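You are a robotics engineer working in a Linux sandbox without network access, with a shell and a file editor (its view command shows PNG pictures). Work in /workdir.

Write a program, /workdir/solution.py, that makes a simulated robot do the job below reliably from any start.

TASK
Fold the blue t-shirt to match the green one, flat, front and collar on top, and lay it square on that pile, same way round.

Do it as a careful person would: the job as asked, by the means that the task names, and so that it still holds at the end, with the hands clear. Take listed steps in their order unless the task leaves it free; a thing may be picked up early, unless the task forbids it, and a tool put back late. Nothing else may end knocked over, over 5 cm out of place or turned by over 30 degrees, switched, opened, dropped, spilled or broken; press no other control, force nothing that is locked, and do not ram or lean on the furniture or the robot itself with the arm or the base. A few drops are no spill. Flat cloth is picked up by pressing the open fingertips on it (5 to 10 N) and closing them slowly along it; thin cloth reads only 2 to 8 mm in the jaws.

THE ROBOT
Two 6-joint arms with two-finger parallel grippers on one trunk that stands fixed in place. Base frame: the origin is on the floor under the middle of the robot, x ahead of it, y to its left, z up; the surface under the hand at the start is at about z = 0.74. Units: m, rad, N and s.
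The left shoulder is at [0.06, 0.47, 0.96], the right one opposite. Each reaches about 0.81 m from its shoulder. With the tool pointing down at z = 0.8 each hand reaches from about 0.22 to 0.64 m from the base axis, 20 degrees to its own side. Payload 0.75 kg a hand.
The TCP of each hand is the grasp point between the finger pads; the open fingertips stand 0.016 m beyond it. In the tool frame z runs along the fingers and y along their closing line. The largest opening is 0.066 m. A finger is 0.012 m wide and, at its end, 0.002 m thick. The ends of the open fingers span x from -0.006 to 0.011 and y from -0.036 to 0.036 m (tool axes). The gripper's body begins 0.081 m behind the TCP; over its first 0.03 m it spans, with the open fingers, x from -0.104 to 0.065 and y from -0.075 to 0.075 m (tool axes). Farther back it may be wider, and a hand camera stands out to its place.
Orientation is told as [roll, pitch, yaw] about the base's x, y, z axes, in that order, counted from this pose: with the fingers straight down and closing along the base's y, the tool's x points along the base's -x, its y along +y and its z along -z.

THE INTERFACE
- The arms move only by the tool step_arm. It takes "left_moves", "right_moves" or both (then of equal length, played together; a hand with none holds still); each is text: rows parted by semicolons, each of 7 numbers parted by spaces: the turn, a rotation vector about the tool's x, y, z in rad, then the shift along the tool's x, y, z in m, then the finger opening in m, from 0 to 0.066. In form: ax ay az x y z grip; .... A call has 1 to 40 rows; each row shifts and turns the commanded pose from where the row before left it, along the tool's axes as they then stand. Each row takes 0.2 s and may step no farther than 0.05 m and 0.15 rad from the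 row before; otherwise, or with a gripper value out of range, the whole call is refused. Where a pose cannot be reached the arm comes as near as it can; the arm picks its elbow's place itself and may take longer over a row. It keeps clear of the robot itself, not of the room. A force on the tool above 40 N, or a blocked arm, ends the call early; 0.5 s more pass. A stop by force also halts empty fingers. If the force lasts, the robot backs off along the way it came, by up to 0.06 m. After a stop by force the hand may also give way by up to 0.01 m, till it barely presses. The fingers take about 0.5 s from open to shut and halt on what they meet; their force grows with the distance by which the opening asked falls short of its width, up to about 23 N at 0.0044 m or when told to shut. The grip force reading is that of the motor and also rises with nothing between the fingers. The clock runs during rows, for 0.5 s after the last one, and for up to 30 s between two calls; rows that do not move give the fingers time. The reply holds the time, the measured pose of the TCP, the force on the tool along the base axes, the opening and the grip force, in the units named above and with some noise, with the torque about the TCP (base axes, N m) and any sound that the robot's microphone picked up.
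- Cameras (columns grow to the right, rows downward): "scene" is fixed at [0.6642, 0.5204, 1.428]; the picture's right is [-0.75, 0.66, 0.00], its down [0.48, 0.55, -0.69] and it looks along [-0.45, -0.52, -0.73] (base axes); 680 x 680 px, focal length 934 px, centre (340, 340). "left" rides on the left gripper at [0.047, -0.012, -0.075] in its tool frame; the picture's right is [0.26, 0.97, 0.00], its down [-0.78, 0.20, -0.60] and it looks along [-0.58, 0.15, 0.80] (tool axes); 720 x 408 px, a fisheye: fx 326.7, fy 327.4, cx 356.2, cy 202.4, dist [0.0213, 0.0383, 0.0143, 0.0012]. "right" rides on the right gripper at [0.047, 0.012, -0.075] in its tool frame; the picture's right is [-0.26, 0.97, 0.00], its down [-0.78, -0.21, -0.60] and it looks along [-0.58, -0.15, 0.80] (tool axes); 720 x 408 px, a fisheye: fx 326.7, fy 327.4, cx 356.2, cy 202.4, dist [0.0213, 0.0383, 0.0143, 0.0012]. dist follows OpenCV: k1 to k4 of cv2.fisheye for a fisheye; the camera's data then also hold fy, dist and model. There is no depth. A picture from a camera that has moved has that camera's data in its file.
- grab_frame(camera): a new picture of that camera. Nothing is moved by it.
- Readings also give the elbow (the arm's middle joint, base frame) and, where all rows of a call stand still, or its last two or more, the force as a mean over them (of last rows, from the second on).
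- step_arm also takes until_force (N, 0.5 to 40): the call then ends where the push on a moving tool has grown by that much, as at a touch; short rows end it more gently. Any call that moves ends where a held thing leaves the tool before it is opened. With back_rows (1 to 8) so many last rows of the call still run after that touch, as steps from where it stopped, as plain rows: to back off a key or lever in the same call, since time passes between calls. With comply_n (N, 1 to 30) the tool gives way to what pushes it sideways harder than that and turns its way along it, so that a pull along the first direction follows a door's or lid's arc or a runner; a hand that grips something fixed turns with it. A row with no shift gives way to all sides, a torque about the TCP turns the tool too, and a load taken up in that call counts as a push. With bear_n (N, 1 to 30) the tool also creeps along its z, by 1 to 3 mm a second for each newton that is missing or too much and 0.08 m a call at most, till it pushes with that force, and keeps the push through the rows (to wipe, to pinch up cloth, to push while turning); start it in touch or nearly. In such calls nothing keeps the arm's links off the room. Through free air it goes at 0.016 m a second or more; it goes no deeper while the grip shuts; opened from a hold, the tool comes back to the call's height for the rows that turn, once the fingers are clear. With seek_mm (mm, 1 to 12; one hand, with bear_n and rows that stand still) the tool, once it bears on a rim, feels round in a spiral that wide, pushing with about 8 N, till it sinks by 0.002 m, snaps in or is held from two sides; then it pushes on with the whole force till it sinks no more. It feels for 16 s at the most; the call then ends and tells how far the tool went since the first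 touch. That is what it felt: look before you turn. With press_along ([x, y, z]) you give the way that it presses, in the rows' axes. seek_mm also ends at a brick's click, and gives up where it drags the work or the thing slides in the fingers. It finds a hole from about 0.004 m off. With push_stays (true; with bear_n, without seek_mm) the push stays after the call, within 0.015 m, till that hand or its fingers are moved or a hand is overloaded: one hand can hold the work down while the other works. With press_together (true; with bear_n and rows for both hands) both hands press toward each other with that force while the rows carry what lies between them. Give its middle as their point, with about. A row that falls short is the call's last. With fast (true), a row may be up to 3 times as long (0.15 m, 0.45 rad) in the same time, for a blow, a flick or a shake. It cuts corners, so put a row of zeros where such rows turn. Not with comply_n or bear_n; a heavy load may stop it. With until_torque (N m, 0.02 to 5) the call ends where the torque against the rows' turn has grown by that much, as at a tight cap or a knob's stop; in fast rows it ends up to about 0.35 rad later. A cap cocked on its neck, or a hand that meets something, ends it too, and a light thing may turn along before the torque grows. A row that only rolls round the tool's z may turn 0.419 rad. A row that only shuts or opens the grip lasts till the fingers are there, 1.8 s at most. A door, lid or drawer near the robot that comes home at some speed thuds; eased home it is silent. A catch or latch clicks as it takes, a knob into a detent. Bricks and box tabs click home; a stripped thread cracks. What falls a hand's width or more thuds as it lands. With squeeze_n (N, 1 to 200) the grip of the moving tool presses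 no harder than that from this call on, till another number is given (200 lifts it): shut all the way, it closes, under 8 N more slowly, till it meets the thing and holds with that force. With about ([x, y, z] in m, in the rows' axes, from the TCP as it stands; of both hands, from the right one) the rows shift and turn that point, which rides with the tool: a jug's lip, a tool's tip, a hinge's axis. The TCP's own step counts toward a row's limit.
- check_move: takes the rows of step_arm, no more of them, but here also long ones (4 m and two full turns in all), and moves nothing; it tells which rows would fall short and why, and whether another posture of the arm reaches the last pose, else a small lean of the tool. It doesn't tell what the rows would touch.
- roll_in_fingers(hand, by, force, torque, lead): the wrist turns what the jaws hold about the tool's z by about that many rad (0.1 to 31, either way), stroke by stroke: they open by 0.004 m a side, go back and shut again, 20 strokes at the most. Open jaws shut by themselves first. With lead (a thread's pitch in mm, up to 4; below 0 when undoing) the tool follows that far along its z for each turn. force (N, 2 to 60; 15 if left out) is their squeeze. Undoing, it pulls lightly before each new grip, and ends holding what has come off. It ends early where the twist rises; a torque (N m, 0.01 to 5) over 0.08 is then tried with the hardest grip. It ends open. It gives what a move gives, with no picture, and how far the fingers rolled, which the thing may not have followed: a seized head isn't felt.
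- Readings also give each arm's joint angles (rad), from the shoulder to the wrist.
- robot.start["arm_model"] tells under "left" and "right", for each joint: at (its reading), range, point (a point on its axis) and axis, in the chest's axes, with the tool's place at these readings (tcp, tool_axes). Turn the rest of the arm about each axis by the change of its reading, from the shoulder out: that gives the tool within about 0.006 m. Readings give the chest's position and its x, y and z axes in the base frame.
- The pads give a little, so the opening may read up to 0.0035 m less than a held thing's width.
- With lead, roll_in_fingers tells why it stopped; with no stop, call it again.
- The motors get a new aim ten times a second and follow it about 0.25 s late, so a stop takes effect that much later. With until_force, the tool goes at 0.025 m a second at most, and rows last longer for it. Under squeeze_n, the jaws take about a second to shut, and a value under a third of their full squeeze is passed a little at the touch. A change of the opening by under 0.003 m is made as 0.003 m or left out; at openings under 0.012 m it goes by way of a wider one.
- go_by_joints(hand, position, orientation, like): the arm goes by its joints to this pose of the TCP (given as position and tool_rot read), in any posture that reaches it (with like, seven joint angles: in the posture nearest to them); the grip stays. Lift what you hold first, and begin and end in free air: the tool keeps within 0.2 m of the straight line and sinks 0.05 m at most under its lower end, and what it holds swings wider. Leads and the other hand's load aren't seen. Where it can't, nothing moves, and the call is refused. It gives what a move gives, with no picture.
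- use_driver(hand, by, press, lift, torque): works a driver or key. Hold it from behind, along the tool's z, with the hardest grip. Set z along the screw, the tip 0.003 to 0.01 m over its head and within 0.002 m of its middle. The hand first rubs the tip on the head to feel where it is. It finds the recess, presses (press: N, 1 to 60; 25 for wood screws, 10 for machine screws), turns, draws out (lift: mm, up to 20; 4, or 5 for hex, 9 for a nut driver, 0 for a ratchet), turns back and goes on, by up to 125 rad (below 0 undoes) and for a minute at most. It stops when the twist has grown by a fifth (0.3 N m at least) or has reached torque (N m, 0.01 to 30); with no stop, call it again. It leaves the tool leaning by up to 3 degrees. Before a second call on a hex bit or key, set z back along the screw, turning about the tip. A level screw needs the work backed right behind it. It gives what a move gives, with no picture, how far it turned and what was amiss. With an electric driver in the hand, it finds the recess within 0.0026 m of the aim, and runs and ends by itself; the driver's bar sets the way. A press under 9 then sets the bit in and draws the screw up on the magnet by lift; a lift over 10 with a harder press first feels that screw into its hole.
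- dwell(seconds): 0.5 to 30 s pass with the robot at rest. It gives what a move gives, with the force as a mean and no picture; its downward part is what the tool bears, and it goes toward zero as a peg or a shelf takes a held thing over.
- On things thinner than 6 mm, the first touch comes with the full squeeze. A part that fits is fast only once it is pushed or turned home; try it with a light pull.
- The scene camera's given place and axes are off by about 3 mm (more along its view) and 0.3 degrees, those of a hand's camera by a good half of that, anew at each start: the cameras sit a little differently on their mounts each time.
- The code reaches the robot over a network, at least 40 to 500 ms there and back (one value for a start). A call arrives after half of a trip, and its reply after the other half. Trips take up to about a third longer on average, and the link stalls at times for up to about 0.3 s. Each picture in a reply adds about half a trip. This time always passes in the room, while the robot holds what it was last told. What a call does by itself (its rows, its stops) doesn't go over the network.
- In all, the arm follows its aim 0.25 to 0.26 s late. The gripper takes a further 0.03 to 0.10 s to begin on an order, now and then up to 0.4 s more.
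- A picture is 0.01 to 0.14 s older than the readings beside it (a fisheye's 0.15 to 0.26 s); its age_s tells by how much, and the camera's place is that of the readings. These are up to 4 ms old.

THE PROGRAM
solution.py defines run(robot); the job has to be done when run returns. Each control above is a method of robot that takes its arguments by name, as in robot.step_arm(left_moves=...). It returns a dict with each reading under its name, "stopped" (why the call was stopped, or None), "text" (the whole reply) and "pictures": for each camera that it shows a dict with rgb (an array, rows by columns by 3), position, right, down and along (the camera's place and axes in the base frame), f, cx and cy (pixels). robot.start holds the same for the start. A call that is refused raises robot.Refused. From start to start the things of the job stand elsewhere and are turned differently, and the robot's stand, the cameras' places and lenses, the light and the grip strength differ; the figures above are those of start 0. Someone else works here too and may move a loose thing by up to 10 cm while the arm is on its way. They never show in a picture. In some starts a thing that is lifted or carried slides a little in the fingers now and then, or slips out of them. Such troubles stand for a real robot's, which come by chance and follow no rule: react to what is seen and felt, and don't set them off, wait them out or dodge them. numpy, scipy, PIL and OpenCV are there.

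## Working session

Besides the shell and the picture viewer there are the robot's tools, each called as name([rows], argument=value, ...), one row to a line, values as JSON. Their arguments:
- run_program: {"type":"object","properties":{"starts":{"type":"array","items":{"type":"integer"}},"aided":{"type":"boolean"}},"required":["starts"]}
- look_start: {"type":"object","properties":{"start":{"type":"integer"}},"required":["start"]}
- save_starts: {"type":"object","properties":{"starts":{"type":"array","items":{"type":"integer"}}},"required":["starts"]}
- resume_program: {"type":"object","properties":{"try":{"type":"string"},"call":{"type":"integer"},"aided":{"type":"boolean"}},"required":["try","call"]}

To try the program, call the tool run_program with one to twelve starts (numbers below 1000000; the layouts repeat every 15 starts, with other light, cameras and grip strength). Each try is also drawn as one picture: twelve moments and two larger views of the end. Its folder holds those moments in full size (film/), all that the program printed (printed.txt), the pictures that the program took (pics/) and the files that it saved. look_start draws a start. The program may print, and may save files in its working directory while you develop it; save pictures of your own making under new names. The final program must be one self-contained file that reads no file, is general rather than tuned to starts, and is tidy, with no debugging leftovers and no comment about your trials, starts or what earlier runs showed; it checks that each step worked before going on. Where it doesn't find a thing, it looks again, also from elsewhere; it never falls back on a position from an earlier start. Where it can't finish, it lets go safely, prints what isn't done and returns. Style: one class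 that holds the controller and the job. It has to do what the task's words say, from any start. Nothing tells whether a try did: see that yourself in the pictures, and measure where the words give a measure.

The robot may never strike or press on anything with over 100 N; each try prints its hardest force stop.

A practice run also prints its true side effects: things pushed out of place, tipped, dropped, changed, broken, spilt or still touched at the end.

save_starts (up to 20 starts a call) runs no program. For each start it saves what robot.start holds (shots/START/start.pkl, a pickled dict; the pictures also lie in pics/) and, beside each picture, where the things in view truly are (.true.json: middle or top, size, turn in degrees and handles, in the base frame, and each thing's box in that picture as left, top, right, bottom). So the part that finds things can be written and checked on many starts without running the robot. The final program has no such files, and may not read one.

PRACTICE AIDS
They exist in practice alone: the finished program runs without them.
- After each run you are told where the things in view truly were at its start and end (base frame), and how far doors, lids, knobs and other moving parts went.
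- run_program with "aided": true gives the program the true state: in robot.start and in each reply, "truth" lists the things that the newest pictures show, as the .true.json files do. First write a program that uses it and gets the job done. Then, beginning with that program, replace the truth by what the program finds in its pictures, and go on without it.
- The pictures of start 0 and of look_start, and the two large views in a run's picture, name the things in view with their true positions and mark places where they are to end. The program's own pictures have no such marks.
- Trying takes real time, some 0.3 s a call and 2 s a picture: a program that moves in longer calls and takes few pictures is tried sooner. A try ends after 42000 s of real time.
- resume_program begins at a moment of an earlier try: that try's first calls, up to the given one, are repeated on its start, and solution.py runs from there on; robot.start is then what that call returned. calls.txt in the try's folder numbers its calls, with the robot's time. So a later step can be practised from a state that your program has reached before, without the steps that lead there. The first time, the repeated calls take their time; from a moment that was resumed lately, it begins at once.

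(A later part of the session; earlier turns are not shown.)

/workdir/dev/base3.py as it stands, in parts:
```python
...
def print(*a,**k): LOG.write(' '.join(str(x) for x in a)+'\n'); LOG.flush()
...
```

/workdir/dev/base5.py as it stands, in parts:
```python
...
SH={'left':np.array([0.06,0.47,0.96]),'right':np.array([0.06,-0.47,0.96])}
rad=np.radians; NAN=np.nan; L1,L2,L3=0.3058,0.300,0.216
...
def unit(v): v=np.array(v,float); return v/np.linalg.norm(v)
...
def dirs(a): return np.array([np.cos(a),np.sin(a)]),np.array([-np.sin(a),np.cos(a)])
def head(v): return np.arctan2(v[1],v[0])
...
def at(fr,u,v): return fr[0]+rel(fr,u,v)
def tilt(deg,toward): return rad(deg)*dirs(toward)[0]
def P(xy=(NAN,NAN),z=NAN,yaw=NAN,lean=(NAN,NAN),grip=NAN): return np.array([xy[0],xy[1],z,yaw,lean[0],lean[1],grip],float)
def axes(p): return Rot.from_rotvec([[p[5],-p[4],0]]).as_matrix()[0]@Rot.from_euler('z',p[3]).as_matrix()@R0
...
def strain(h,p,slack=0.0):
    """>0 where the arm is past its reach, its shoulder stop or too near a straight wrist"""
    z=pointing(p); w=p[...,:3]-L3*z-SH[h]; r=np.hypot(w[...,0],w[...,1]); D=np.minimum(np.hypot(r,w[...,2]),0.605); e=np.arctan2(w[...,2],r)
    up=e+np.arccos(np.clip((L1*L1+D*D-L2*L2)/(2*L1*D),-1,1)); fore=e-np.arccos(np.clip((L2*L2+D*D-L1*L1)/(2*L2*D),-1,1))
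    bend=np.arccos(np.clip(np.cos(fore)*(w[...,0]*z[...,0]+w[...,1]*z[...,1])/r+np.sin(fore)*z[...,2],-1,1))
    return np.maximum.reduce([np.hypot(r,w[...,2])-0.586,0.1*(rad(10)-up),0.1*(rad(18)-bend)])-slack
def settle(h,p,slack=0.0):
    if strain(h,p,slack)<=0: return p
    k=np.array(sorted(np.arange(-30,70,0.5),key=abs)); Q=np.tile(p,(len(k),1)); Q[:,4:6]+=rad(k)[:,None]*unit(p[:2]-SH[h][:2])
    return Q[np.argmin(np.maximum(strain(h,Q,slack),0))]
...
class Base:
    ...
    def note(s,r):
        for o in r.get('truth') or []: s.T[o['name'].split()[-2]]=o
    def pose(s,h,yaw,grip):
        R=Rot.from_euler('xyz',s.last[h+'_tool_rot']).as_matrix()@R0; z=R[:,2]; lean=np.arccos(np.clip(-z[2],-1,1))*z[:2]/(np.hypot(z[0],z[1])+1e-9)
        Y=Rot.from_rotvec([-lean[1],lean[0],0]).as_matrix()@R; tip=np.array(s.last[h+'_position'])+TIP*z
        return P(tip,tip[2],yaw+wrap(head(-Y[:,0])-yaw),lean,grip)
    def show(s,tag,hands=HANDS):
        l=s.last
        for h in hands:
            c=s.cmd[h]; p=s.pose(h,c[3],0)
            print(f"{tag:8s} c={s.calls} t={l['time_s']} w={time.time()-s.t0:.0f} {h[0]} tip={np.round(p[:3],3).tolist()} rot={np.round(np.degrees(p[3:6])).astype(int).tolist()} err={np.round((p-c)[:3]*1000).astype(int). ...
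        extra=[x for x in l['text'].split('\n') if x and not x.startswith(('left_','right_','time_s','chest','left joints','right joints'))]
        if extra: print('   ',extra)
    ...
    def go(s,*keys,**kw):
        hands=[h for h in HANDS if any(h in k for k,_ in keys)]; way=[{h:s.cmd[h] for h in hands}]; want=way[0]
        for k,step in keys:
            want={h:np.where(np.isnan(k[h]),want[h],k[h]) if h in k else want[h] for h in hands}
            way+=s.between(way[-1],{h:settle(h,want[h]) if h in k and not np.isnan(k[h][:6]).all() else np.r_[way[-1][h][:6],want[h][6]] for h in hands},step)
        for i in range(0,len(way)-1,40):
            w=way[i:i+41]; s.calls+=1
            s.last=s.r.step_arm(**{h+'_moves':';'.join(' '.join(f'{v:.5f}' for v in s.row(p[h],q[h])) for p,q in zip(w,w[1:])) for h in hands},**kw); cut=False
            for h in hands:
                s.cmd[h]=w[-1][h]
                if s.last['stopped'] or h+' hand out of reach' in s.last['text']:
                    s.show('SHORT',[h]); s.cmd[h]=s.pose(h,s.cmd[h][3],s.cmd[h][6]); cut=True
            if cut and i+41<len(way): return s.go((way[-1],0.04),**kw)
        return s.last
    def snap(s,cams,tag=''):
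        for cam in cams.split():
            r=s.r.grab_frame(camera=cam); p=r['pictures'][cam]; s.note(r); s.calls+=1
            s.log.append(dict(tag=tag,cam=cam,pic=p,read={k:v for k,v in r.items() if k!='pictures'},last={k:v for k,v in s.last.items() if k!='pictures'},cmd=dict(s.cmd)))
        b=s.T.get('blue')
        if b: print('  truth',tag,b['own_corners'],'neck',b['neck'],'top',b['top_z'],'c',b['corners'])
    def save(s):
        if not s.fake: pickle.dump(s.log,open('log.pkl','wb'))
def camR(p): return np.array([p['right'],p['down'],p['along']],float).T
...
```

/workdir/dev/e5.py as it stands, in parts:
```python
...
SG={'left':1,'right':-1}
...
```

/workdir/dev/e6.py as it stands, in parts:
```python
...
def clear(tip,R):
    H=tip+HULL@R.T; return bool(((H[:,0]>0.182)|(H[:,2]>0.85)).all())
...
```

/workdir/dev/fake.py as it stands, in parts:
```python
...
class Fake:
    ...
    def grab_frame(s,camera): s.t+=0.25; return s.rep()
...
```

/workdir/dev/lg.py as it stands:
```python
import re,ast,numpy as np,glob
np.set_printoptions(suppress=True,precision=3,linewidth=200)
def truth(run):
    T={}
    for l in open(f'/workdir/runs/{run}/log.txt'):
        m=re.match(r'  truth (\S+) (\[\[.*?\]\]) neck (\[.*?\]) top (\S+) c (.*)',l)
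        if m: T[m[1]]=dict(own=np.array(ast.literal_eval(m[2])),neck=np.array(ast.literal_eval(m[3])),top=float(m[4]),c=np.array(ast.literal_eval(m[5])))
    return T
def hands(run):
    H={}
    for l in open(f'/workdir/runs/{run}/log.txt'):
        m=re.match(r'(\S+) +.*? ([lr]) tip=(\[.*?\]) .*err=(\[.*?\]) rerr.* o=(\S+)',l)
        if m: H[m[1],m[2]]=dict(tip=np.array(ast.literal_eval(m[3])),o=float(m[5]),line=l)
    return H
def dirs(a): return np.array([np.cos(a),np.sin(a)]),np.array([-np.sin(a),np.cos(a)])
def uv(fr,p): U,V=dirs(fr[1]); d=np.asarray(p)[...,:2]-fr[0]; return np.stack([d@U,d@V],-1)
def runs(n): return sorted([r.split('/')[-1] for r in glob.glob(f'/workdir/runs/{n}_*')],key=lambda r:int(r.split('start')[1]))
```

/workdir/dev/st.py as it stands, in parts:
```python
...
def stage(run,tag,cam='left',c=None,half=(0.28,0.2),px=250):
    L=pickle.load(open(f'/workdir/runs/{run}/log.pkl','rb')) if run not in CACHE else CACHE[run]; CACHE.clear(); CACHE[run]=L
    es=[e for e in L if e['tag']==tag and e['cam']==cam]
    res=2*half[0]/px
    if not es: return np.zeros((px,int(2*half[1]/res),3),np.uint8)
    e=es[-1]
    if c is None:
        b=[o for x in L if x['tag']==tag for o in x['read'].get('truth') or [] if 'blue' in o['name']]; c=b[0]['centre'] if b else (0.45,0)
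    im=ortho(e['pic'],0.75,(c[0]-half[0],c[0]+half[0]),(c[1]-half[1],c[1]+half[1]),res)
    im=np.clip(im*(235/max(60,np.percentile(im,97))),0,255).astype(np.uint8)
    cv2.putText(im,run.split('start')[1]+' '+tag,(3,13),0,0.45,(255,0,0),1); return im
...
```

View /tmp/a.png

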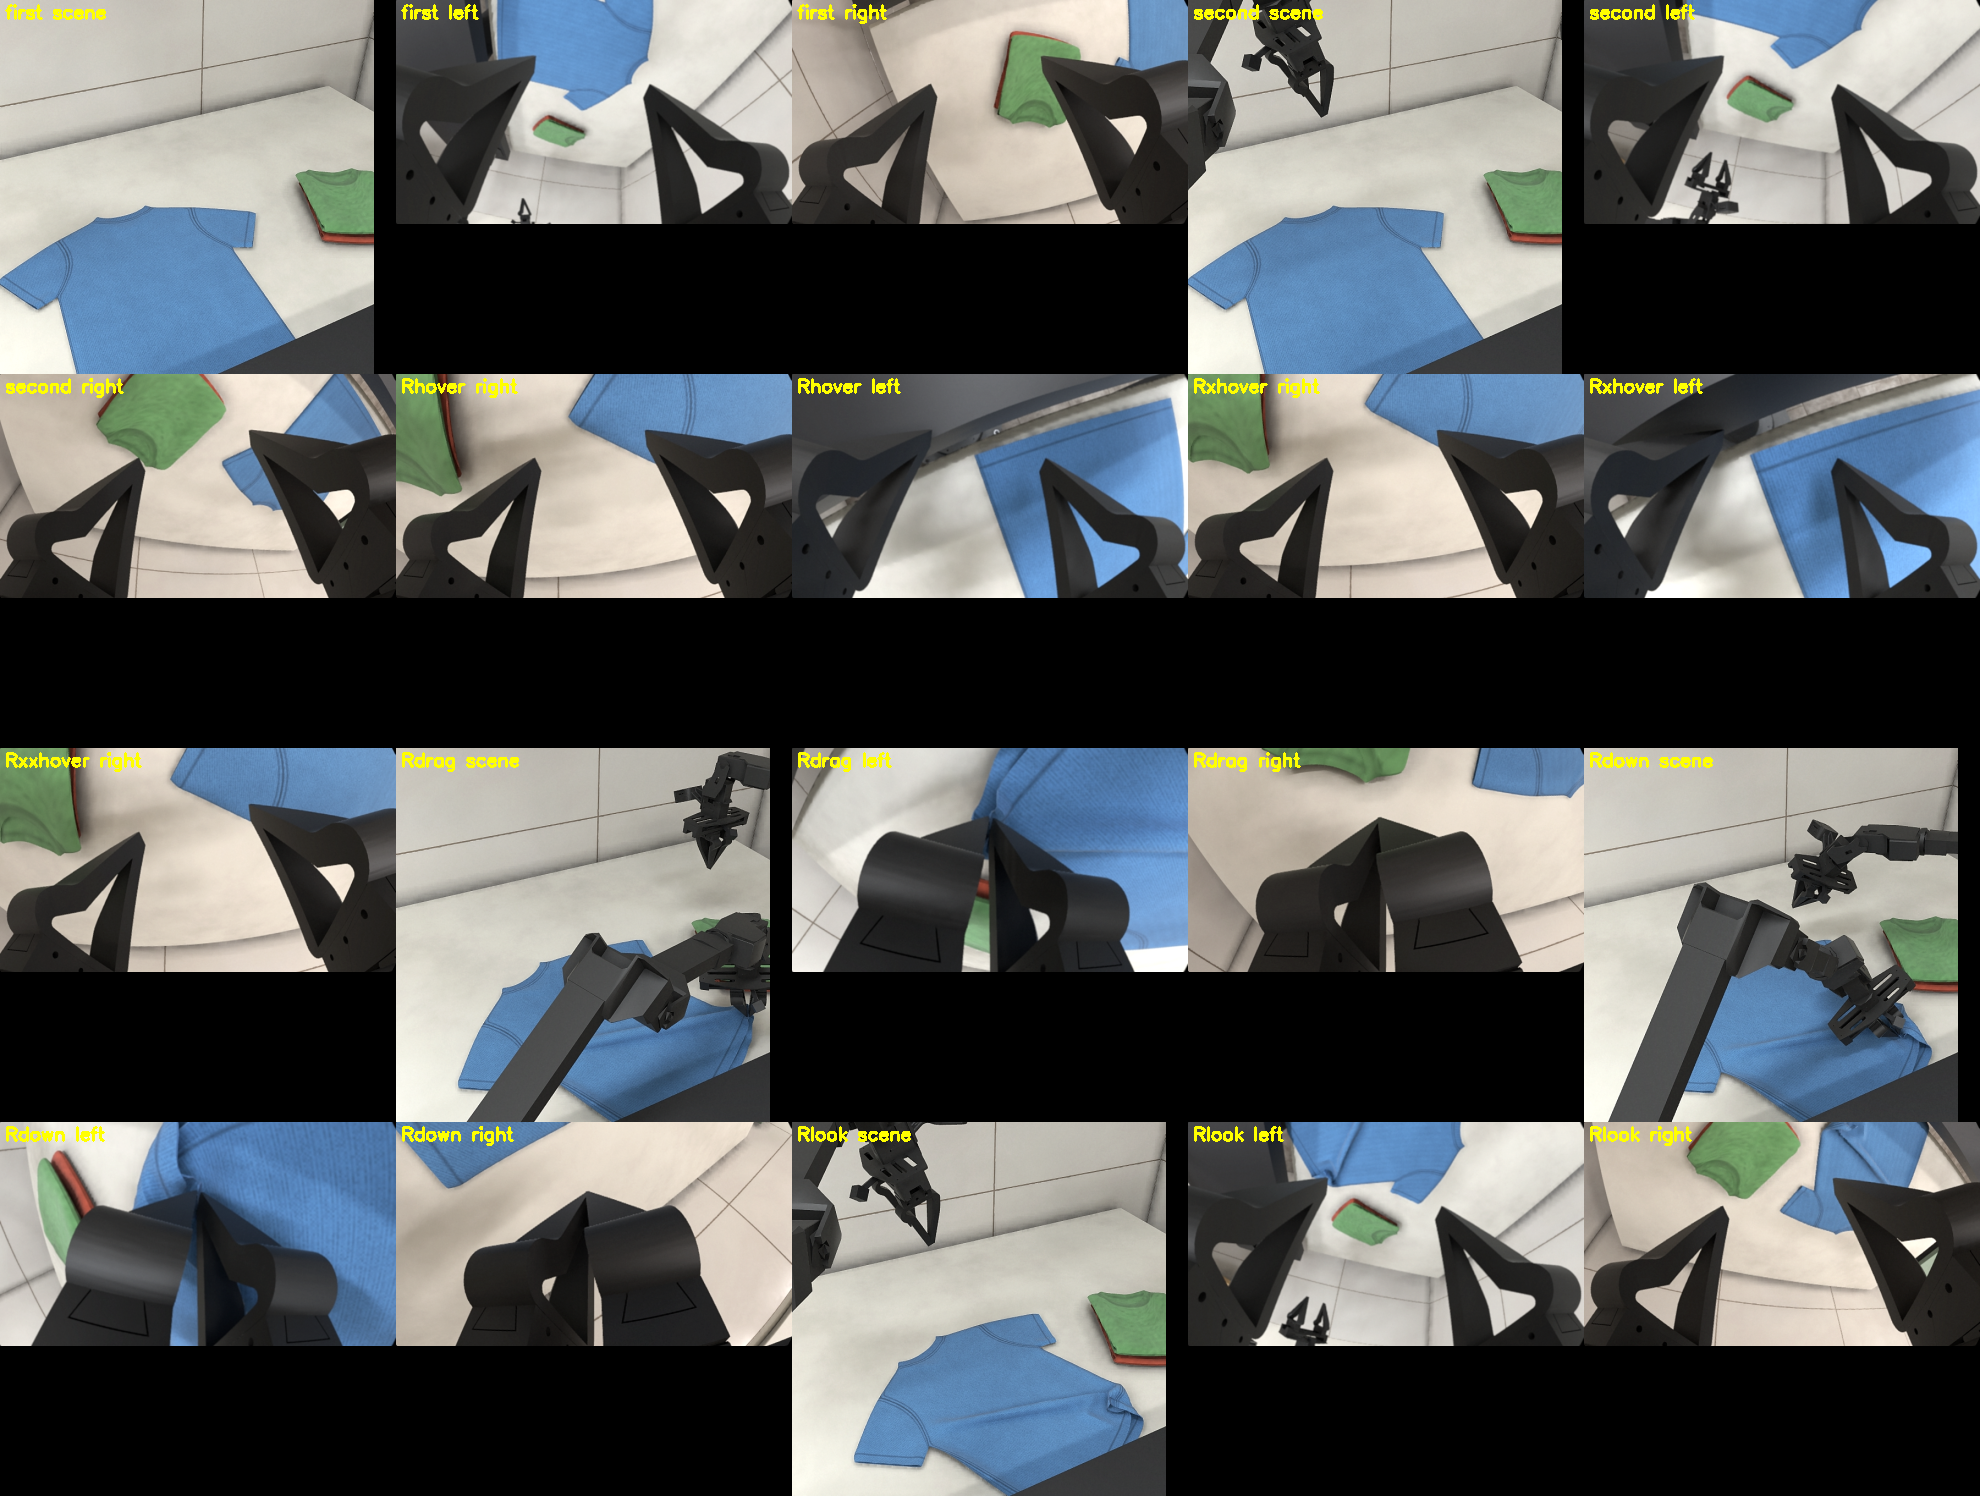

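```bash
cd /workdir/dev; python3 -c "
from lg import *
mm=lambda x:np.round(np.array(x)*1000).astype(int).tolist()
for r in runs('010')+runs('007')[:5]:
    T=truth(r); H=hands(r)
    if 'Llook' not in T: continue
    s=f'{r[:3]+r[9:]:6s}'
    try:
      print(s,'R: hemL',[mm(T[k]['own'][1,:2]) for k in ('Rhover','Rdrag','Rdown','Rlook')],'hemR',[mm(T[k]['own'][0]-[0,0,.74]) for k in ('Rdrag','Rdown','Rlook')],'hand',[mm(H[k,'l']['tip']-[0,0,.74]) for k in ('Rdrag','Rdown')],'neck',[mm(T[k]['neck'][:2]) for k in ('Rdrag','Rlook')])
      print(s,'L: hemR',[mm(T[k]['own'][0,:2]) for k in ('Lhover','Ldrag','Ldown','Llook')],'hemL',[mm(T[k]['own'][1]-[0,0,.74]) for k in ('Ldrag','Ldown','Llook')],'hand',[mm(H[k,'r']['tip']-[0,0,.74]) for k in ('Lshut','Ldrag','Ldown')],'neck',[mm(T[k]['neck'][:2]) for k in ('Ldrag','Llook')])
    except KeyError as e: print(s,e)
"; grep -h "shut" ../runs/010_start{1,5}/log.txt | grep "^R" | cut -c1-200; grep -h "^Rdrag\|^Rdown" ../runs/010_start{1,5}/log.txt | cut -c1-200
```

```text
0100   R: hemL [[319, 372], [309, 157], [311, 165], [314, 169]] hemR [[295, -133, 38], [294, -61, 10], [274, -37, 24]] hand [[296, -131, 36], [300, -59, 11]] neck [[710, -71], [702, -73]]
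0100   L: hemR [[274, -37], [276, -18], [275, -25], [278, -35]] hemL [[291, 180, 8], [293, 105, 12], [281, 98, 25]] hand [[323, 169, 2], [302, 164, 9], [302, 92, 14]] neck [[705, 29], [700, 35]]
0101   R: hemL [[266, 227], [273, 144], [273, 144], [273, 144]] hemR [[273, -187, 2], [312, -150, 3], [311, -150, 2]] hand [[293, -151, 39], [295, -75, 9]] neck [[693, -43], [694, -41]]
0101   L: hemR [[311, -150], [322, -118], [322, -119], [323, -122]] hemL [[301, 147, 7], [298, 81, 11], [288, 67, 19]] hand [[297, 142, 5], [307, 151, 10], [308, 81, 13]] neck [[700, 20], [699, 24]]
0105   R: hemL [[308, 160], [266, 88], [266, 88], [266, 88]] hemR [[285, -239, 2], [339, -208, 2], [339, -208, 2]] hand [[294, -175, 9], [302, -97, 33]] neck [[698, -76], [698, -75]]
0105   L: hemR [[339, -208], [342, -113], [343, -115], [346, -120]] hemL [[310, 153, 33], [304, 73, 7], [303, 61, 23]] hand [[289, 67, 3], [313, 144, 34], [308, 68, 11]] neck [[703, 16], [702, 18]]
0106   R: hemL [[203, 284], [265, 145], [265, 143], [266, 143]] hemR [[293, -136, 29], [296, -64, 8], [278, -48, 17]] hand [[287, -139, 33], [291, -68, 9]] neck [[689, -39], [691, -37]]
0106   L: hemR [[278, -48], [289, -14], [288, -15], [288, -13]] hemL [[303, 149, 11], [303, 79, 14], [284, 66, 19]] hand [[290, 138, 3], [308, 148, 10], [308, 77, 12]] neck [[698, 18], [698, 18]]
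0107   R: hemL [[249, 276], [291, 171], [291, 173], [299, 180]] hemR [[291, -135, 22], [283, -72, 6], [275, -63, 23]] hand [[290, -143, 26], [297, -76, 14]] neck [[704, -36], [703, -36]]
0107   L: hemR [[275, -63], [286, -59], [285, -74], [290, -85]] hemL [[304, 164, 13], [295, 97, 11], [280, 98, 10]] hand [[325, 184, 10], [312, 177, 20], [309, 101, 12]] neck [[705, 36], [698, 45]]
0108   R: hemL [[273, 342], [293, 160], [293, 162], [302, 170]] hemR [[286, -126, 50], [287, -53, 22], [278, -40, 16]] hand [[295, -135, 37], [299, -63, 9]] neck [[702, -58], [700, -58]]
0108   L: hemR [[278, -40], [289, -32], [288, -44], [294, -58]] hemL [[303, 156, 6], [297, 87, 11], [277, 82, 23]] hand [[320, 166, 7], [306, 160, 10], [306, 88, 13]] neck [[706, 36], [702, 43]]
0109   R: hemL [[282, 341], [293, 162], [296, 169], [307, 179]] hemR [[287, -136, 34], [290, -60, 10], [275, -62, 16]] hand [[296, -128, 37], [299, -58, 13]] neck [[700, -56], [696, -58]]
0109   L: hemR [[275, -62], [294, -56], [293, -71], [299, -82]] hemL [[305, 169, 9], [301, 100, 9], [276, 107, 13]] hand [[332, 171, 7], [313, 170, 15], [311, 96, 14]] neck [[705, 41], [698, 49]]
01010  R: hemL [[300, 399], [275, 153], [277, 151], [290, 164]] hemR [[293, -132, 30], [297, -72, 7], [280, -41, 26]] hand [[295, -129, 29], [295, -69, 4]] neck [[696, -35], [698, -33]]
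01010  L: hemR [[280, -41], [278, -28], [276, -40], [282, -59]] hemL [[304, 146, 5], [297, 83, 14], [277, 80, 19]] hand [[316, 169, 8], [313, 157, 11], [315, 85, 16]] neck [[697, 16], [693, 26]]
01012  R: hemL [[256, 256], [293, 164], [293, 165], [293, 165]] hemR [[292, -133, 28], [299, -62, 10], [287, -53, 25]] hand [[299, -129, 28], [302, -58, 9]] neck [[702, -50], [702, -49]]
01012  L: hemR [[287, -53], [288, -29], [286, -36], [286, -37]] hemL [[302, 158, 28], [303, 79, 16], [289, 44, 26]] hand [[317, 140, 0], [312, 145, 26], [309, 68, 14]] neck [[700, 19], [698, 22]]
01013  R: hemL [[258, 405], [284, 155], [284, 156], [293, 165]] hemR [[292, -137, 34], [289, -68, 8], [289, -54, 10]] hand [[295, -136, 34], [295, -67, 8]] neck [[699, -44], [700, -44]]
01013  L: hemR [[289, -54], [293, -43], [293, -53], [297, -59]] hemL [[304, 149, 4], [301, 80, 12], [284, 95, 17]] hand [[316, 152, 6], [310, 147, 8], [311, 76, 16]] neck [[701, 21], [698, 25]]
01014  R: hemL [[257, 219], [291, 171], [291, 171], [291, 171]] hemR [[290, -122, 13], [296, -62, 12], [293, -47, 25]] hand [[293, -134, 14], [302, -65, 8]] neck [[701, -41], [702, -40]]
01014  L: hemR [[293, -47], [297, -26], [296, -36], [300, -44]] hemL [[304, 158, 10], [303, 87, 14], [295, 102, 24]] hand [[316, 166, 6], [309, 158, 10], [309, 85, 13]] neck [[703, 28], [700, 33]]
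0070   R: hemL [[298, 312], [283, 154], [283, 154], [292, 162]] hemR [[294, -141, 47], [300, -57, 14], [297, -32, 26]] hand [[295, -127, 41], [298, -47, 8]] neck [[700, -38], [700, -41]]
0070   L: hemR [[297, -32], [292, -13], [296, -13], [297, -14]] hemL [[295, 170, 27], [292, 89, 5], [284, 79, 12]] hand [[290, 149, 3], [300, 152, 28], [300, 78, 14]] neck [[698, 14], [698, 15]]
0073   R: hemL [[290, 328], [294, 166], [294, 166], [294, 166]] hemR [[294, -136, 35], [304, -62, 8], [298, -66, 8]] hand [[304, -126, 40], [307, -46, 6]] neck [[707, -42], [707, -42]]
0073   L: hemR [[298, -66], [290, -39], [291, -45], [291, -45]] hemL [[297, 164, 54], [307, 80, 21], [295, 63, 19]] hand [[301, 139, 3], [305, 150, 44], [303, 71, 13]] neck [[699, 17], [699, 17]]
0074   R: hemL [[292, 249], [309, 164], [309, 164], [309, 164]] hemR [[296, -137, 31], [313, -60, 19], [309, -62, 13]] hand [[303, -134, 32], [306, -48, 10]] neck [[710, -39], [711, -39]]
0074   L: hemR [[309, -62], [307, -46], [306, -61], [311, -67]] hemL [[312, 166, 17], [303, 85, 8], [293, 43, 24]] hand [[308, 159, 10], [304, 160, 25], [304, 77, 14]] neck [[707, 21], [703, 24]]
0078   R: hemL [[298, 231], [290, 162], [291, 163], [295, 168]] hemR [[294, -143, 44], [299, -50, 9], [289, -33, 37]] hand [[289, -131, 43], [294, -47, 12]] neck [[705, -44], [702, -45]]
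0078   L: hemR [[289, -33], [285, -6], [285, -9], [286, -15]] hemL [[295, 171, 47], [295, 84, 20], [282, 37, 22]] hand [[298, 153, 7], [302, 162, 45], [298, 75, 15]] neck [[700, 20], [700, 21]]
0079   R: hemL [[300, 253], [289, 162], [289, 160], [306, 176]] hemR [[298, -141, 40], [305, -54, 7], [295, -18, 19]] hand [[302, -125, 41], [304, -49, 12]] neck [[704, -38], [703, -40]]
0079   L: hemR [[295, -18], [291, 5], [293, 1], [295, -4]] hemL [[302, 180, 38], [306, 96, 18], [299, 105, 20]] hand [[315, 153, 7], [313, 166, 39], [311, 87, 14]] neck [[703, 29], [703, 30]]
Rshut    c=14 t=19.5 w=748 r tip=[0.681, -0.104, 0.748] rot=[27, 36, 19] err=[5, 10, 19] rerr=[0, 1, 2] F=[-1.49, 0.12, 9.21] o=0.0022 
Rshut    c=14 t=19.5 w=748 l tip=[0.353, -0.109, 0.748] rot=[-33, 14, -12] err=[9, -5, 19] rerr=[0, 1, -1] F=[-0.09, 2.24, 10.97] o=0.0 
Rxshut   c=19 t=25.6 w=1258 l tip=[0.367, -0.134, 0.75] rot=[-33, 17, -19] err=[11, -5, 24] rerr=[0, 1, -1] F=[-1.03, 5.22, 13.92] o=0.0 
Rxxshut  c=24 t=32.1 w=1763 l tip=[0.372, -0.163, 0.753] rot=[-33, 21, -28] err=[13, -8, 30] rerr=[0, 2, -2] F=[0.02, 2.36, 14.75] o=0.0 
Rshut    c=25 t=32.2 w=1059 r tip=[0.606, -0.273, 0.743] rot=[11, 1, 1] err=[5, 5, 14] rerr=[0, 1, 1] F=[-2.68, -0.35, 11.04] o=0.0029 
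Rshut    c=25 t=32.2 w=1059 l tip=[0.307, -0.178, 0.747] rot=[-49, 20, -25] err=[7, -6, 18] rerr=[0, 1, -1] F=[-1.34, 7.02, 8.34] o=0.0 
Rxshut   c=30 t=38.6 w=1561 l tip=[0.31, -0.194, 0.748] rot=[-49, 22, -31] err=[8, -6, 22] rerr=[0, 1, -2] F=[-0.22, 4.31, 9.62] o=0.0 
Rxxshut  c=35 t=45.0 w=1983 l tip=[0.307, -0.226, 0.752] rot=[-48, 31, -59] err=[6, -9, 29] rerr=[1, 1, -2] F=[-1.86, 7.35, 16.79] o=0.0 
Rdrag    c=26 t=36.6 w=2040 l tip=[0.293, -0.151, 0.779] rot=[-51, 8, -20] err=[4, 0, 0] rerr=[0, 1, 0] F=[-3.1, 8.5, 0.4] o=0.0 
Rdrag    c=26 t=36.6 w=2040 r tip=[0.581, -0.24, 0.83] rot=[10, 0, 1] err=[-2, 6, 3] rerr=[1, 0, 1] F=[-10.5, -3.9, -1.0] o=0.0022 
Rdown    c=30 t=40.9 w=2255 l tip=[0.295, -0.075, 0.749] rot=[-7, -4, -32] err=[-1, 4, -19] rerr=[0, -1, 2] F=[3.9, -5.9, -3.8] o=0.0 
Rdown    c=30 t=40.9 w=2255 r tip=[0.612, -0.015, 0.772] rot=[-5, 28, 24] err=[0, -2, 4] rerr=[0, 0, 0] F=[-8.6, -7.6, 2.3] o=0.002 
Rdrag    c=37 t=48.9 w=2175 l tip=[0.294, -0.175, 0.749] rot=[-51, 23, -46] err=[0, 0, 0] rerr=[0, 0, 0] F=[-0.8, -0.7, -2.4] o=0.0 
Rdrag    c=37 t=48.9 w=2175 r tip=[0.584, -0.273, 0.806] rot=[10, -2, 0] err=[3, -6, -21] rerr=[1, -2, 0] F=[9.6, 3.5, -1.7] o=0.0029 
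Rdown    c=41 t=54.2 w=2325 l tip=[0.302, -0.097, 0.773] rot=[-7, -4, -35] err=[0, -5, 5] rerr=[0, 0, -1] F=[3.6, -6.9, -3.1] o=0.0 
Rdown    c=41 t=54.2 w=2325 r tip=[0.613, -0.04, 0.77] rot=[-5, 25, 20] err=[4, -6, 2] rerr=[1, -1, 0] F=[-7.3, -5.0, 1.7] o=0.0029 
```

```bash
cd /workdir/dev; python3 - <<'EOF'
s=open('base5.py').read()
old=s[s.index("            for h in hands:\n                s.cmd[h]=w[-1][h]"):s.index("            if cut and")]
new='''            cut=bool(s.last['stopped']) or 'hand out of reach' in s.last['text']
            for h in hands: s.cmd[h]=w[-1][h]
            if cut:
                s.show('SHORT',hands)
                for h in hands: s.cmd[h]=s.pose(h,s.cmd[h][3],s.cmd[h][6])
'''
s=s.replace(old,new)
s=s.replace("r=s.r.grab_frame(camera=cam); p=r['pictures'][cam]; s.note(r); s.calls+=1","r=s.r.grab_frame(camera=cam); p=r['pictures'][cam]; s.note(r); s.calls+=1; s.pic=p")
s=s.replace("        if not s.fake: pickle.dump(s.log,open('log.pkl','wb'))","""        if s.fake: return
        out=[]
        for e in s.log:
            if 'jpg' not in e: e['jpg']=cv2.imencode('.jpg',e['pic']['rgb'],[cv2.IMWRITE_JPEG_QUALITY,95,cv2.IMWRITE_JPEG_SAMPLING_FACTOR,cv2.IMWRITE_JPEG_SAMPLING_FACTOR_444])[1].tobytes()
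            out.append({**e,'pic':{k:v for k,v in e['pic'].items() if k!='rgb'}})
        pickle.dump(out,open('log.pkl','wb'))""")
open('base5.py','w').write(s)
EOF
cat > p2.py <<'EOF'
def aim(xy,z,yaw,t=0,grip=0.066): return P(xy,z,yaw,tilt(t,yaw),grip)
def view(c,z,yaw,t,h):
    """pose whose camera looks a little past c"""
    p=aim((0,0),z,rad(yaw),t); R=axes(p); cam=p[:3]+R@[0.047,0,-0.091]; d=R@np.array([-0.40,0,0.92]); hit=cam+d*(0.742-cam[2])/d[2]
    p[:2]=np.array(c)-hit[:2]; p[0]=max(p[0],0.28 if z<0.9 else 0.22); return settle(h,p)
def run(robot):
    b=Base(robot); b.fake=type(robot).__name__=='Fake'
    b.log+=[dict(tag='start',cam=c,pic=p,read={k:v for k,v in robot.start.items() if k!='pictures'},last={}) for c,p in robot.start['pictures'].items()]
    c=np.array(b.T['blue']['own_corners'])[:,:2]; n=np.array(b.T['blue']['neck'])[:2]; a=head(n-(c[0]+c[1])/2); F=(n-0.436*dirs(a)[0],a)
    REST={'left':aim((0.30,0.50),1.05,0),'right':aim((0.30,-0.42),1.05,0)}
    for h,S in SG.items():
        o='right' if h=='left' else 'left'
        V=[((0.25,0.0),1.15,-90*S,0),((0.25,0.0),1.15,-45*S,0),((0.25,0.05*S),1.12,0,-10),((0.25,0.1*S),1.1,45*S,-15),((0.25,0.15*S),1.05,90*S,-15),
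           ((0.31,0.2*S),0.95,0,0),((0.31,0.2*S),0.86,-15*S,0),((0.40,0.08*S),0.88,-35*S,30),((0.40,0.08*S),0.92,-90*S,33),((0.06,0.14*S),0.92,-90*S,30),((0.06,0.14*S),0.95,-135*S,10),
           ((0.06,-0.14*S),0.92,-50*S,25),((0.25,-0.12*S),1.0,-90*S,33),((0.25,0.0),1.15,-90*S,0)]
        b.go(({o:REST[o],h:P(z=1.1)},0.047))
        for i,(q,z,y,t) in enumerate(V):
            p=view(at(F,*q),z,y,t,h)
            while strain(h,p)>0: p[:2]-=0.01*unit(p[:2]-SH[h][:2])
            b.go(({h:p},0.047)); b.snap(h,'%s%d'%(h[0],i))
        b.go(({h:REST[h]},0.047))
    b.snap('scene','end'); b.save()
EOF
cat base5.py p2.py > ../solution.py; python3 fake.py 0 3 5 6 8 12 1 13 2>&1 | head -30
```

```text
!! 0 t=31.5 jump left [0.249 0.237 0.943] [ 49. -21. 138.   4.  38.  -8.]
0 time 79
!! 3 t=31.7 jump left [0.244 0.237 0.944] [ 50. -22. 138.   4.  38.  -8.]
3 time 77
5 time 76
6 time 77
!! 8 t=31.5 jump left [0.262 0.222 0.943] [ 49. -17. 135.   4.  37.  -8.]
8 time 79
12 time 77
1 time 77
!! 13 t=31.5 jump left [0.247 0.274 0.944] [ 42. -27. 142.   9.  40. -19.]
13 time 78
```

run_program(starts=[0,3,5,6,8,12], aided=true)

```text
start 0: the program ran to its end; ended at 72 s after 61 calls; force stops 0; side effects: none; picture: runs/011_start0/film.png
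truly, at the start (base frame, m): blue t-shirt middle [0.522, 0.172, 0.742], its own corners (two of the hem, then the upper outer ends) [[0.268, 0.043, 0.742], [0.319, 0.372, 0.742], [0.675, 0.403, 0.743], [0.596, -0.095, 0.743]], the middle of its top edge [0.722, 0.141, 0.742], 100% lying open; folded green t-shirt middle [0.499, -0.256, 0.771], turned -83.0 degrees; folded red t-shirt middle [0.501, -0.26, 0.75], turned -85.0 degrees
truly, at the end (base frame, m): blue t-shirt middle [0.522, 0.172, 0.742], its own corners (two of the hem, then the upper outer ends) [[0.268, 0.043, 0.742], [0.319, 0.372, 0.742], [0.675, 0.403, 0.743], [0.596, -0.095, 0.743]], the middle of its top edge [0.722, 0.141, 0.742], 100% lying open; folded green t-shirt middle [0.499, -0.256, 0.771], turned -83.0 degrees; folded red t-shirt middle [0.501, -0.26, 0.75], turned -85.0 degrees

start 3: the program ran to its end; ended at 73 s after 61 calls; force stops 0; side effects: none; picture: runs/011_start3/film.png
truly, at the start (base frame, m): blue t-shirt middle [0.435, 0.184, 0.742], its own corners (two of the hem, then the upper outer ends) [[0.193, 0.033, 0.742], [0.215, 0.365, 0.742], [0.566, 0.428, 0.743], [0.533, -0.076, 0.743]], the middle of its top edge [0.637, 0.17, 0.742], 100% lying open; folded green t-shirt middle [0.457, -0.265, 0.771], turned -112.0 degrees; folded red t-shirt middle [0.451, -0.268, 0.75], turned -115.0 degrees
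truly, at the end (base frame, m): blue t-shirt middle [0.435, 0.184, 0.742], its own corners (two of the hem, then the upper outer ends) [[0.193, 0.033, 0.742], [0.215, 0.365, 0.742], [0.566, 0.428, 0.743], [0.533, -0.076, 0.743]], the middle of its top edge [0.637, 0.17, 0.742], 100% lying open; folded green t-shirt middle [0.457, -0.265, 0.771], turned -112.0 degrees; folded red t-shirt middle [0.451, -0.268, 0.75], turned -115.0 degrees

start 5: the program ran to its end; ended at 78 s after 61 calls; force stops 0; side effects: none; picture: runs/011_start5/film.png
truly, at the start (base frame, m): blue t-shirt middle [0.427, -0.062, 0.742], its own corners (two of the hem, then the upper outer ends) [[0.185, -0.212, 0.742], [0.207, 0.12, 0.742], [0.559, 0.182, 0.743], [0.524, -0.321, 0.743]], the middle of its top edge [0.629, -0.075, 0.742], 100% lying open; folded green t-shirt middle [0.44, -0.46, 0.771], turned -59.0 degrees
truly, at the end (base frame, m): blue t-shirt middle [0.427, -0.062, 0.742], its own corners (two of the hem, then the upper outer ends) [[0.185, -0.212, 0.742], [0.207, 0.12, 0.742], [0.559, 0.182, 0.743], [0.524, -0.321, 0.743]], the middle of its top edge [0.629, -0.075, 0.742], 100% lying open; folded green t-shirt middle [0.44, -0.46, 0.771], turned -59.0 degrees; folded red t-shirt middle [0.442, -0.471, 0.75], turned -62.0 degrees

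start 6: the program ran to its end; ended at 105 s after 61 calls; force stops 0; side effects: none; picture: runs/011_start6/film.png
truly, at the start (base frame, m): blue t-shirt middle [0.441, 0.127, 0.742], its own corners (two of the hem, then the upper outer ends) [[0.216, -0.048, 0.742], [0.203, 0.284, 0.742], [0.546, 0.384, 0.743], [0.566, -0.12, 0.743]], the middle of its top edge [0.644, 0.135, 0.742], 100% lying open; folded green t-shirt middle [0.468, -0.355, 0.771], turned -76.0 degrees; folded red t-shirt middle [0.47, -0.357, 0.75], turned -79.0 degrees
truly, at the end (base frame, m): blue t-shirt middle [0.441, 0.127, 0.742], its own corners (two of the hem, then the upper outer ends) [[0.216, -0.048, 0.742], [0.203, 0.284, 0.742], [0.546, 0.384, 0.743], [0.566, -0.12, 0.743]], the middle of its top edge [0.644, 0.135, 0.742], 100% lying open; folded green t-shirt middle [0.468, -0.355, 0.771], turned -76.0 degrees; folded red t-shirt middle [0.47, -0.357, 0.75], turned -79.0 degrees

start 8: the program ran to its end; ended at 78 s after 61 calls; force stops 0; side effects: none; picture: runs/011_start8/film.png
truly, at the start (base frame, m): blue t-shirt middle [0.516, 0.193, 0.742], its own corners (two of the hem, then the upper outer ends) [[0.298, 0.01, 0.742], [0.273, 0.342, 0.742], [0.612, 0.453, 0.743], [0.65, -0.05, 0.743]], the middle of its top edge [0.718, 0.209, 0.742], 100% lying open; folded green t-shirt middle [0.4, -0.335, 0.771], turned -88.0 degrees; folded red t-shirt middle [0.4, -0.342, 0.75], turned -90.0 degrees
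truly, at the end (base frame, m): blue t-shirt middle [0.516, 0.193, 0.742], its own corners (two of the hem, then the upper outer ends) [[0.298, 0.01, 0.742], [0.273, 0.342, 0.742], [0.612, 0.453, 0.743], [0.65, -0.05, 0.743]], the middle of its top edge [0.718, 0.209, 0.742], 100% lying open; folded green t-shirt middle [0.4, -0.335, 0.771], turned -88.0 degrees; folded red t-shirt middle [0.4, -0.342, 0.75], turned -90.0 degrees

start 12: the program ran to its end; ended at 80 s after 61 calls; force stops 0; side effects: none; picture: runs/011_start12/film.png
truly, at the start (base frame, m): blue t-shirt middle [0.502, 0.112, 0.742], its own corners (two of the hem, then the upper outer ends) [[0.288, -0.075, 0.742], [0.256, 0.256, 0.742], [0.591, 0.374, 0.742], [0.641, -0.128, 0.743]], the middle of its top edge [0.704, 0.132, 0.742], 100% lying open; folded green t-shirt middle [0.514, -0.313, 0.771], turned -92.0 degrees; folded red t-shirt middle [0.513, -0.324, 0.75], turned -95.0 degrees
truly, at the end (base frame, m): blue t-shirt middle [0.502, 0.112, 0.742], its own corners (two of the hem, then the upper outer ends) [[0.288, -0.075, 0.742], [0.256, 0.256, 0.742], [0.591, 0.374, 0.742], [0.641, -0.128, 0.743]], the middle of its top edge [0.704, 0.132, 0.742], 100% lying open; folded green t-shirt middle [0.514, -0.313, 0.771], turned -92.0 degrees; folded red t-shirt middle [0.513, -0.324, 0.75], turned -95.0 degrees
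```

```bash
cd /workdir/dev; cat > sheet.py <<'EOF'
import sys,pickle,numpy as np,cv2
from geo import *
CACHE={}
def load(run):
    if run not in CACHE:
        if len(CACHE)>2: CACHE.clear()
        L=pickle.load(open(f'/workdir/runs/{run}/log.pkl','rb'))
        for e in L:
            if 'jpg' in e: e['pic']['rgb']=cv2.imdecode(np.frombuffer(e.pop('jpg'),np.uint8),1)
        CACHE[run]=L
    return CACHE[run]
def things(e): return {o['name'].split()[-2]:o for o in e['read'].get('truth') or []}
def bright(im): return np.clip(im*(235/max(np.percentile(im,97),60)),0,255).astype(np.uint8)
def sheet(run,cam,tags=None,scale=1.0):
    ims=[]
    for e in load(run):
        if e['cam'] in cam.split(',') and (not tags or e['tag'] in tags):
            im=cv2.resize(bright(e['pic']['rgb']),None,fx=scale,fy=scale,interpolation=cv2.INTER_AREA)
            cv2.putText(im,run.split('start')[1]+' '+e['tag']+' '+e['cam'][0],(5,15),0,0.5,(255,0,0),1); ims.append(im)
    return ims
def tile(ims,cols,out='/tmp/a.png'):
    H=max(i.shape[0] for i in ims); W=max(i.shape[1] for i in ims)
    ims=[cv2.copyMakeBorder(i,0,H-i.shape[0],0,W-i.shape[1],0) for i in ims]
    while len(ims)%cols: ims.append(np.zeros_like(ims[0]))
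    cv2.imwrite(out,np.vstack([np.hstack(ims[i:i+cols]) for i in range(0,len(ims),cols)])[:,:,::-1])
EOF
ls -la ../runs/011_start0; python3 -c "
from sheet import *
ims=sheet('011_start0','left,right',scale=0.45); tile(ims,6)
"
```

```text
total 3292
drwxr-xr-x  4 agent agent    4096 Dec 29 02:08 .
drwxr-xr-x 58 agent agent    4096 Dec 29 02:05 ..
-rw-r--r--  1 agent agent    1201 Jan  1  1970 calls.txt
drwxr-xr-x  2 agent agent    4096 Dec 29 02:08 film
-rw-r--r--  1 agent agent  888375 Jan  1  1970 film.png
-rw-r--r--  1 agent agent 2437447 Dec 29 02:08 log.pkl
-rw-r--r--  1 agent agent    6911 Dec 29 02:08 log.txt
drwxr-xr-x  2 agent agent    4096 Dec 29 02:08 pics
-rw-r--r--  1 agent agent       0 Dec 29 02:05 printed.txt
-rw-r--r--  1 agent agent    8758 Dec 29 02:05 solution.py
```

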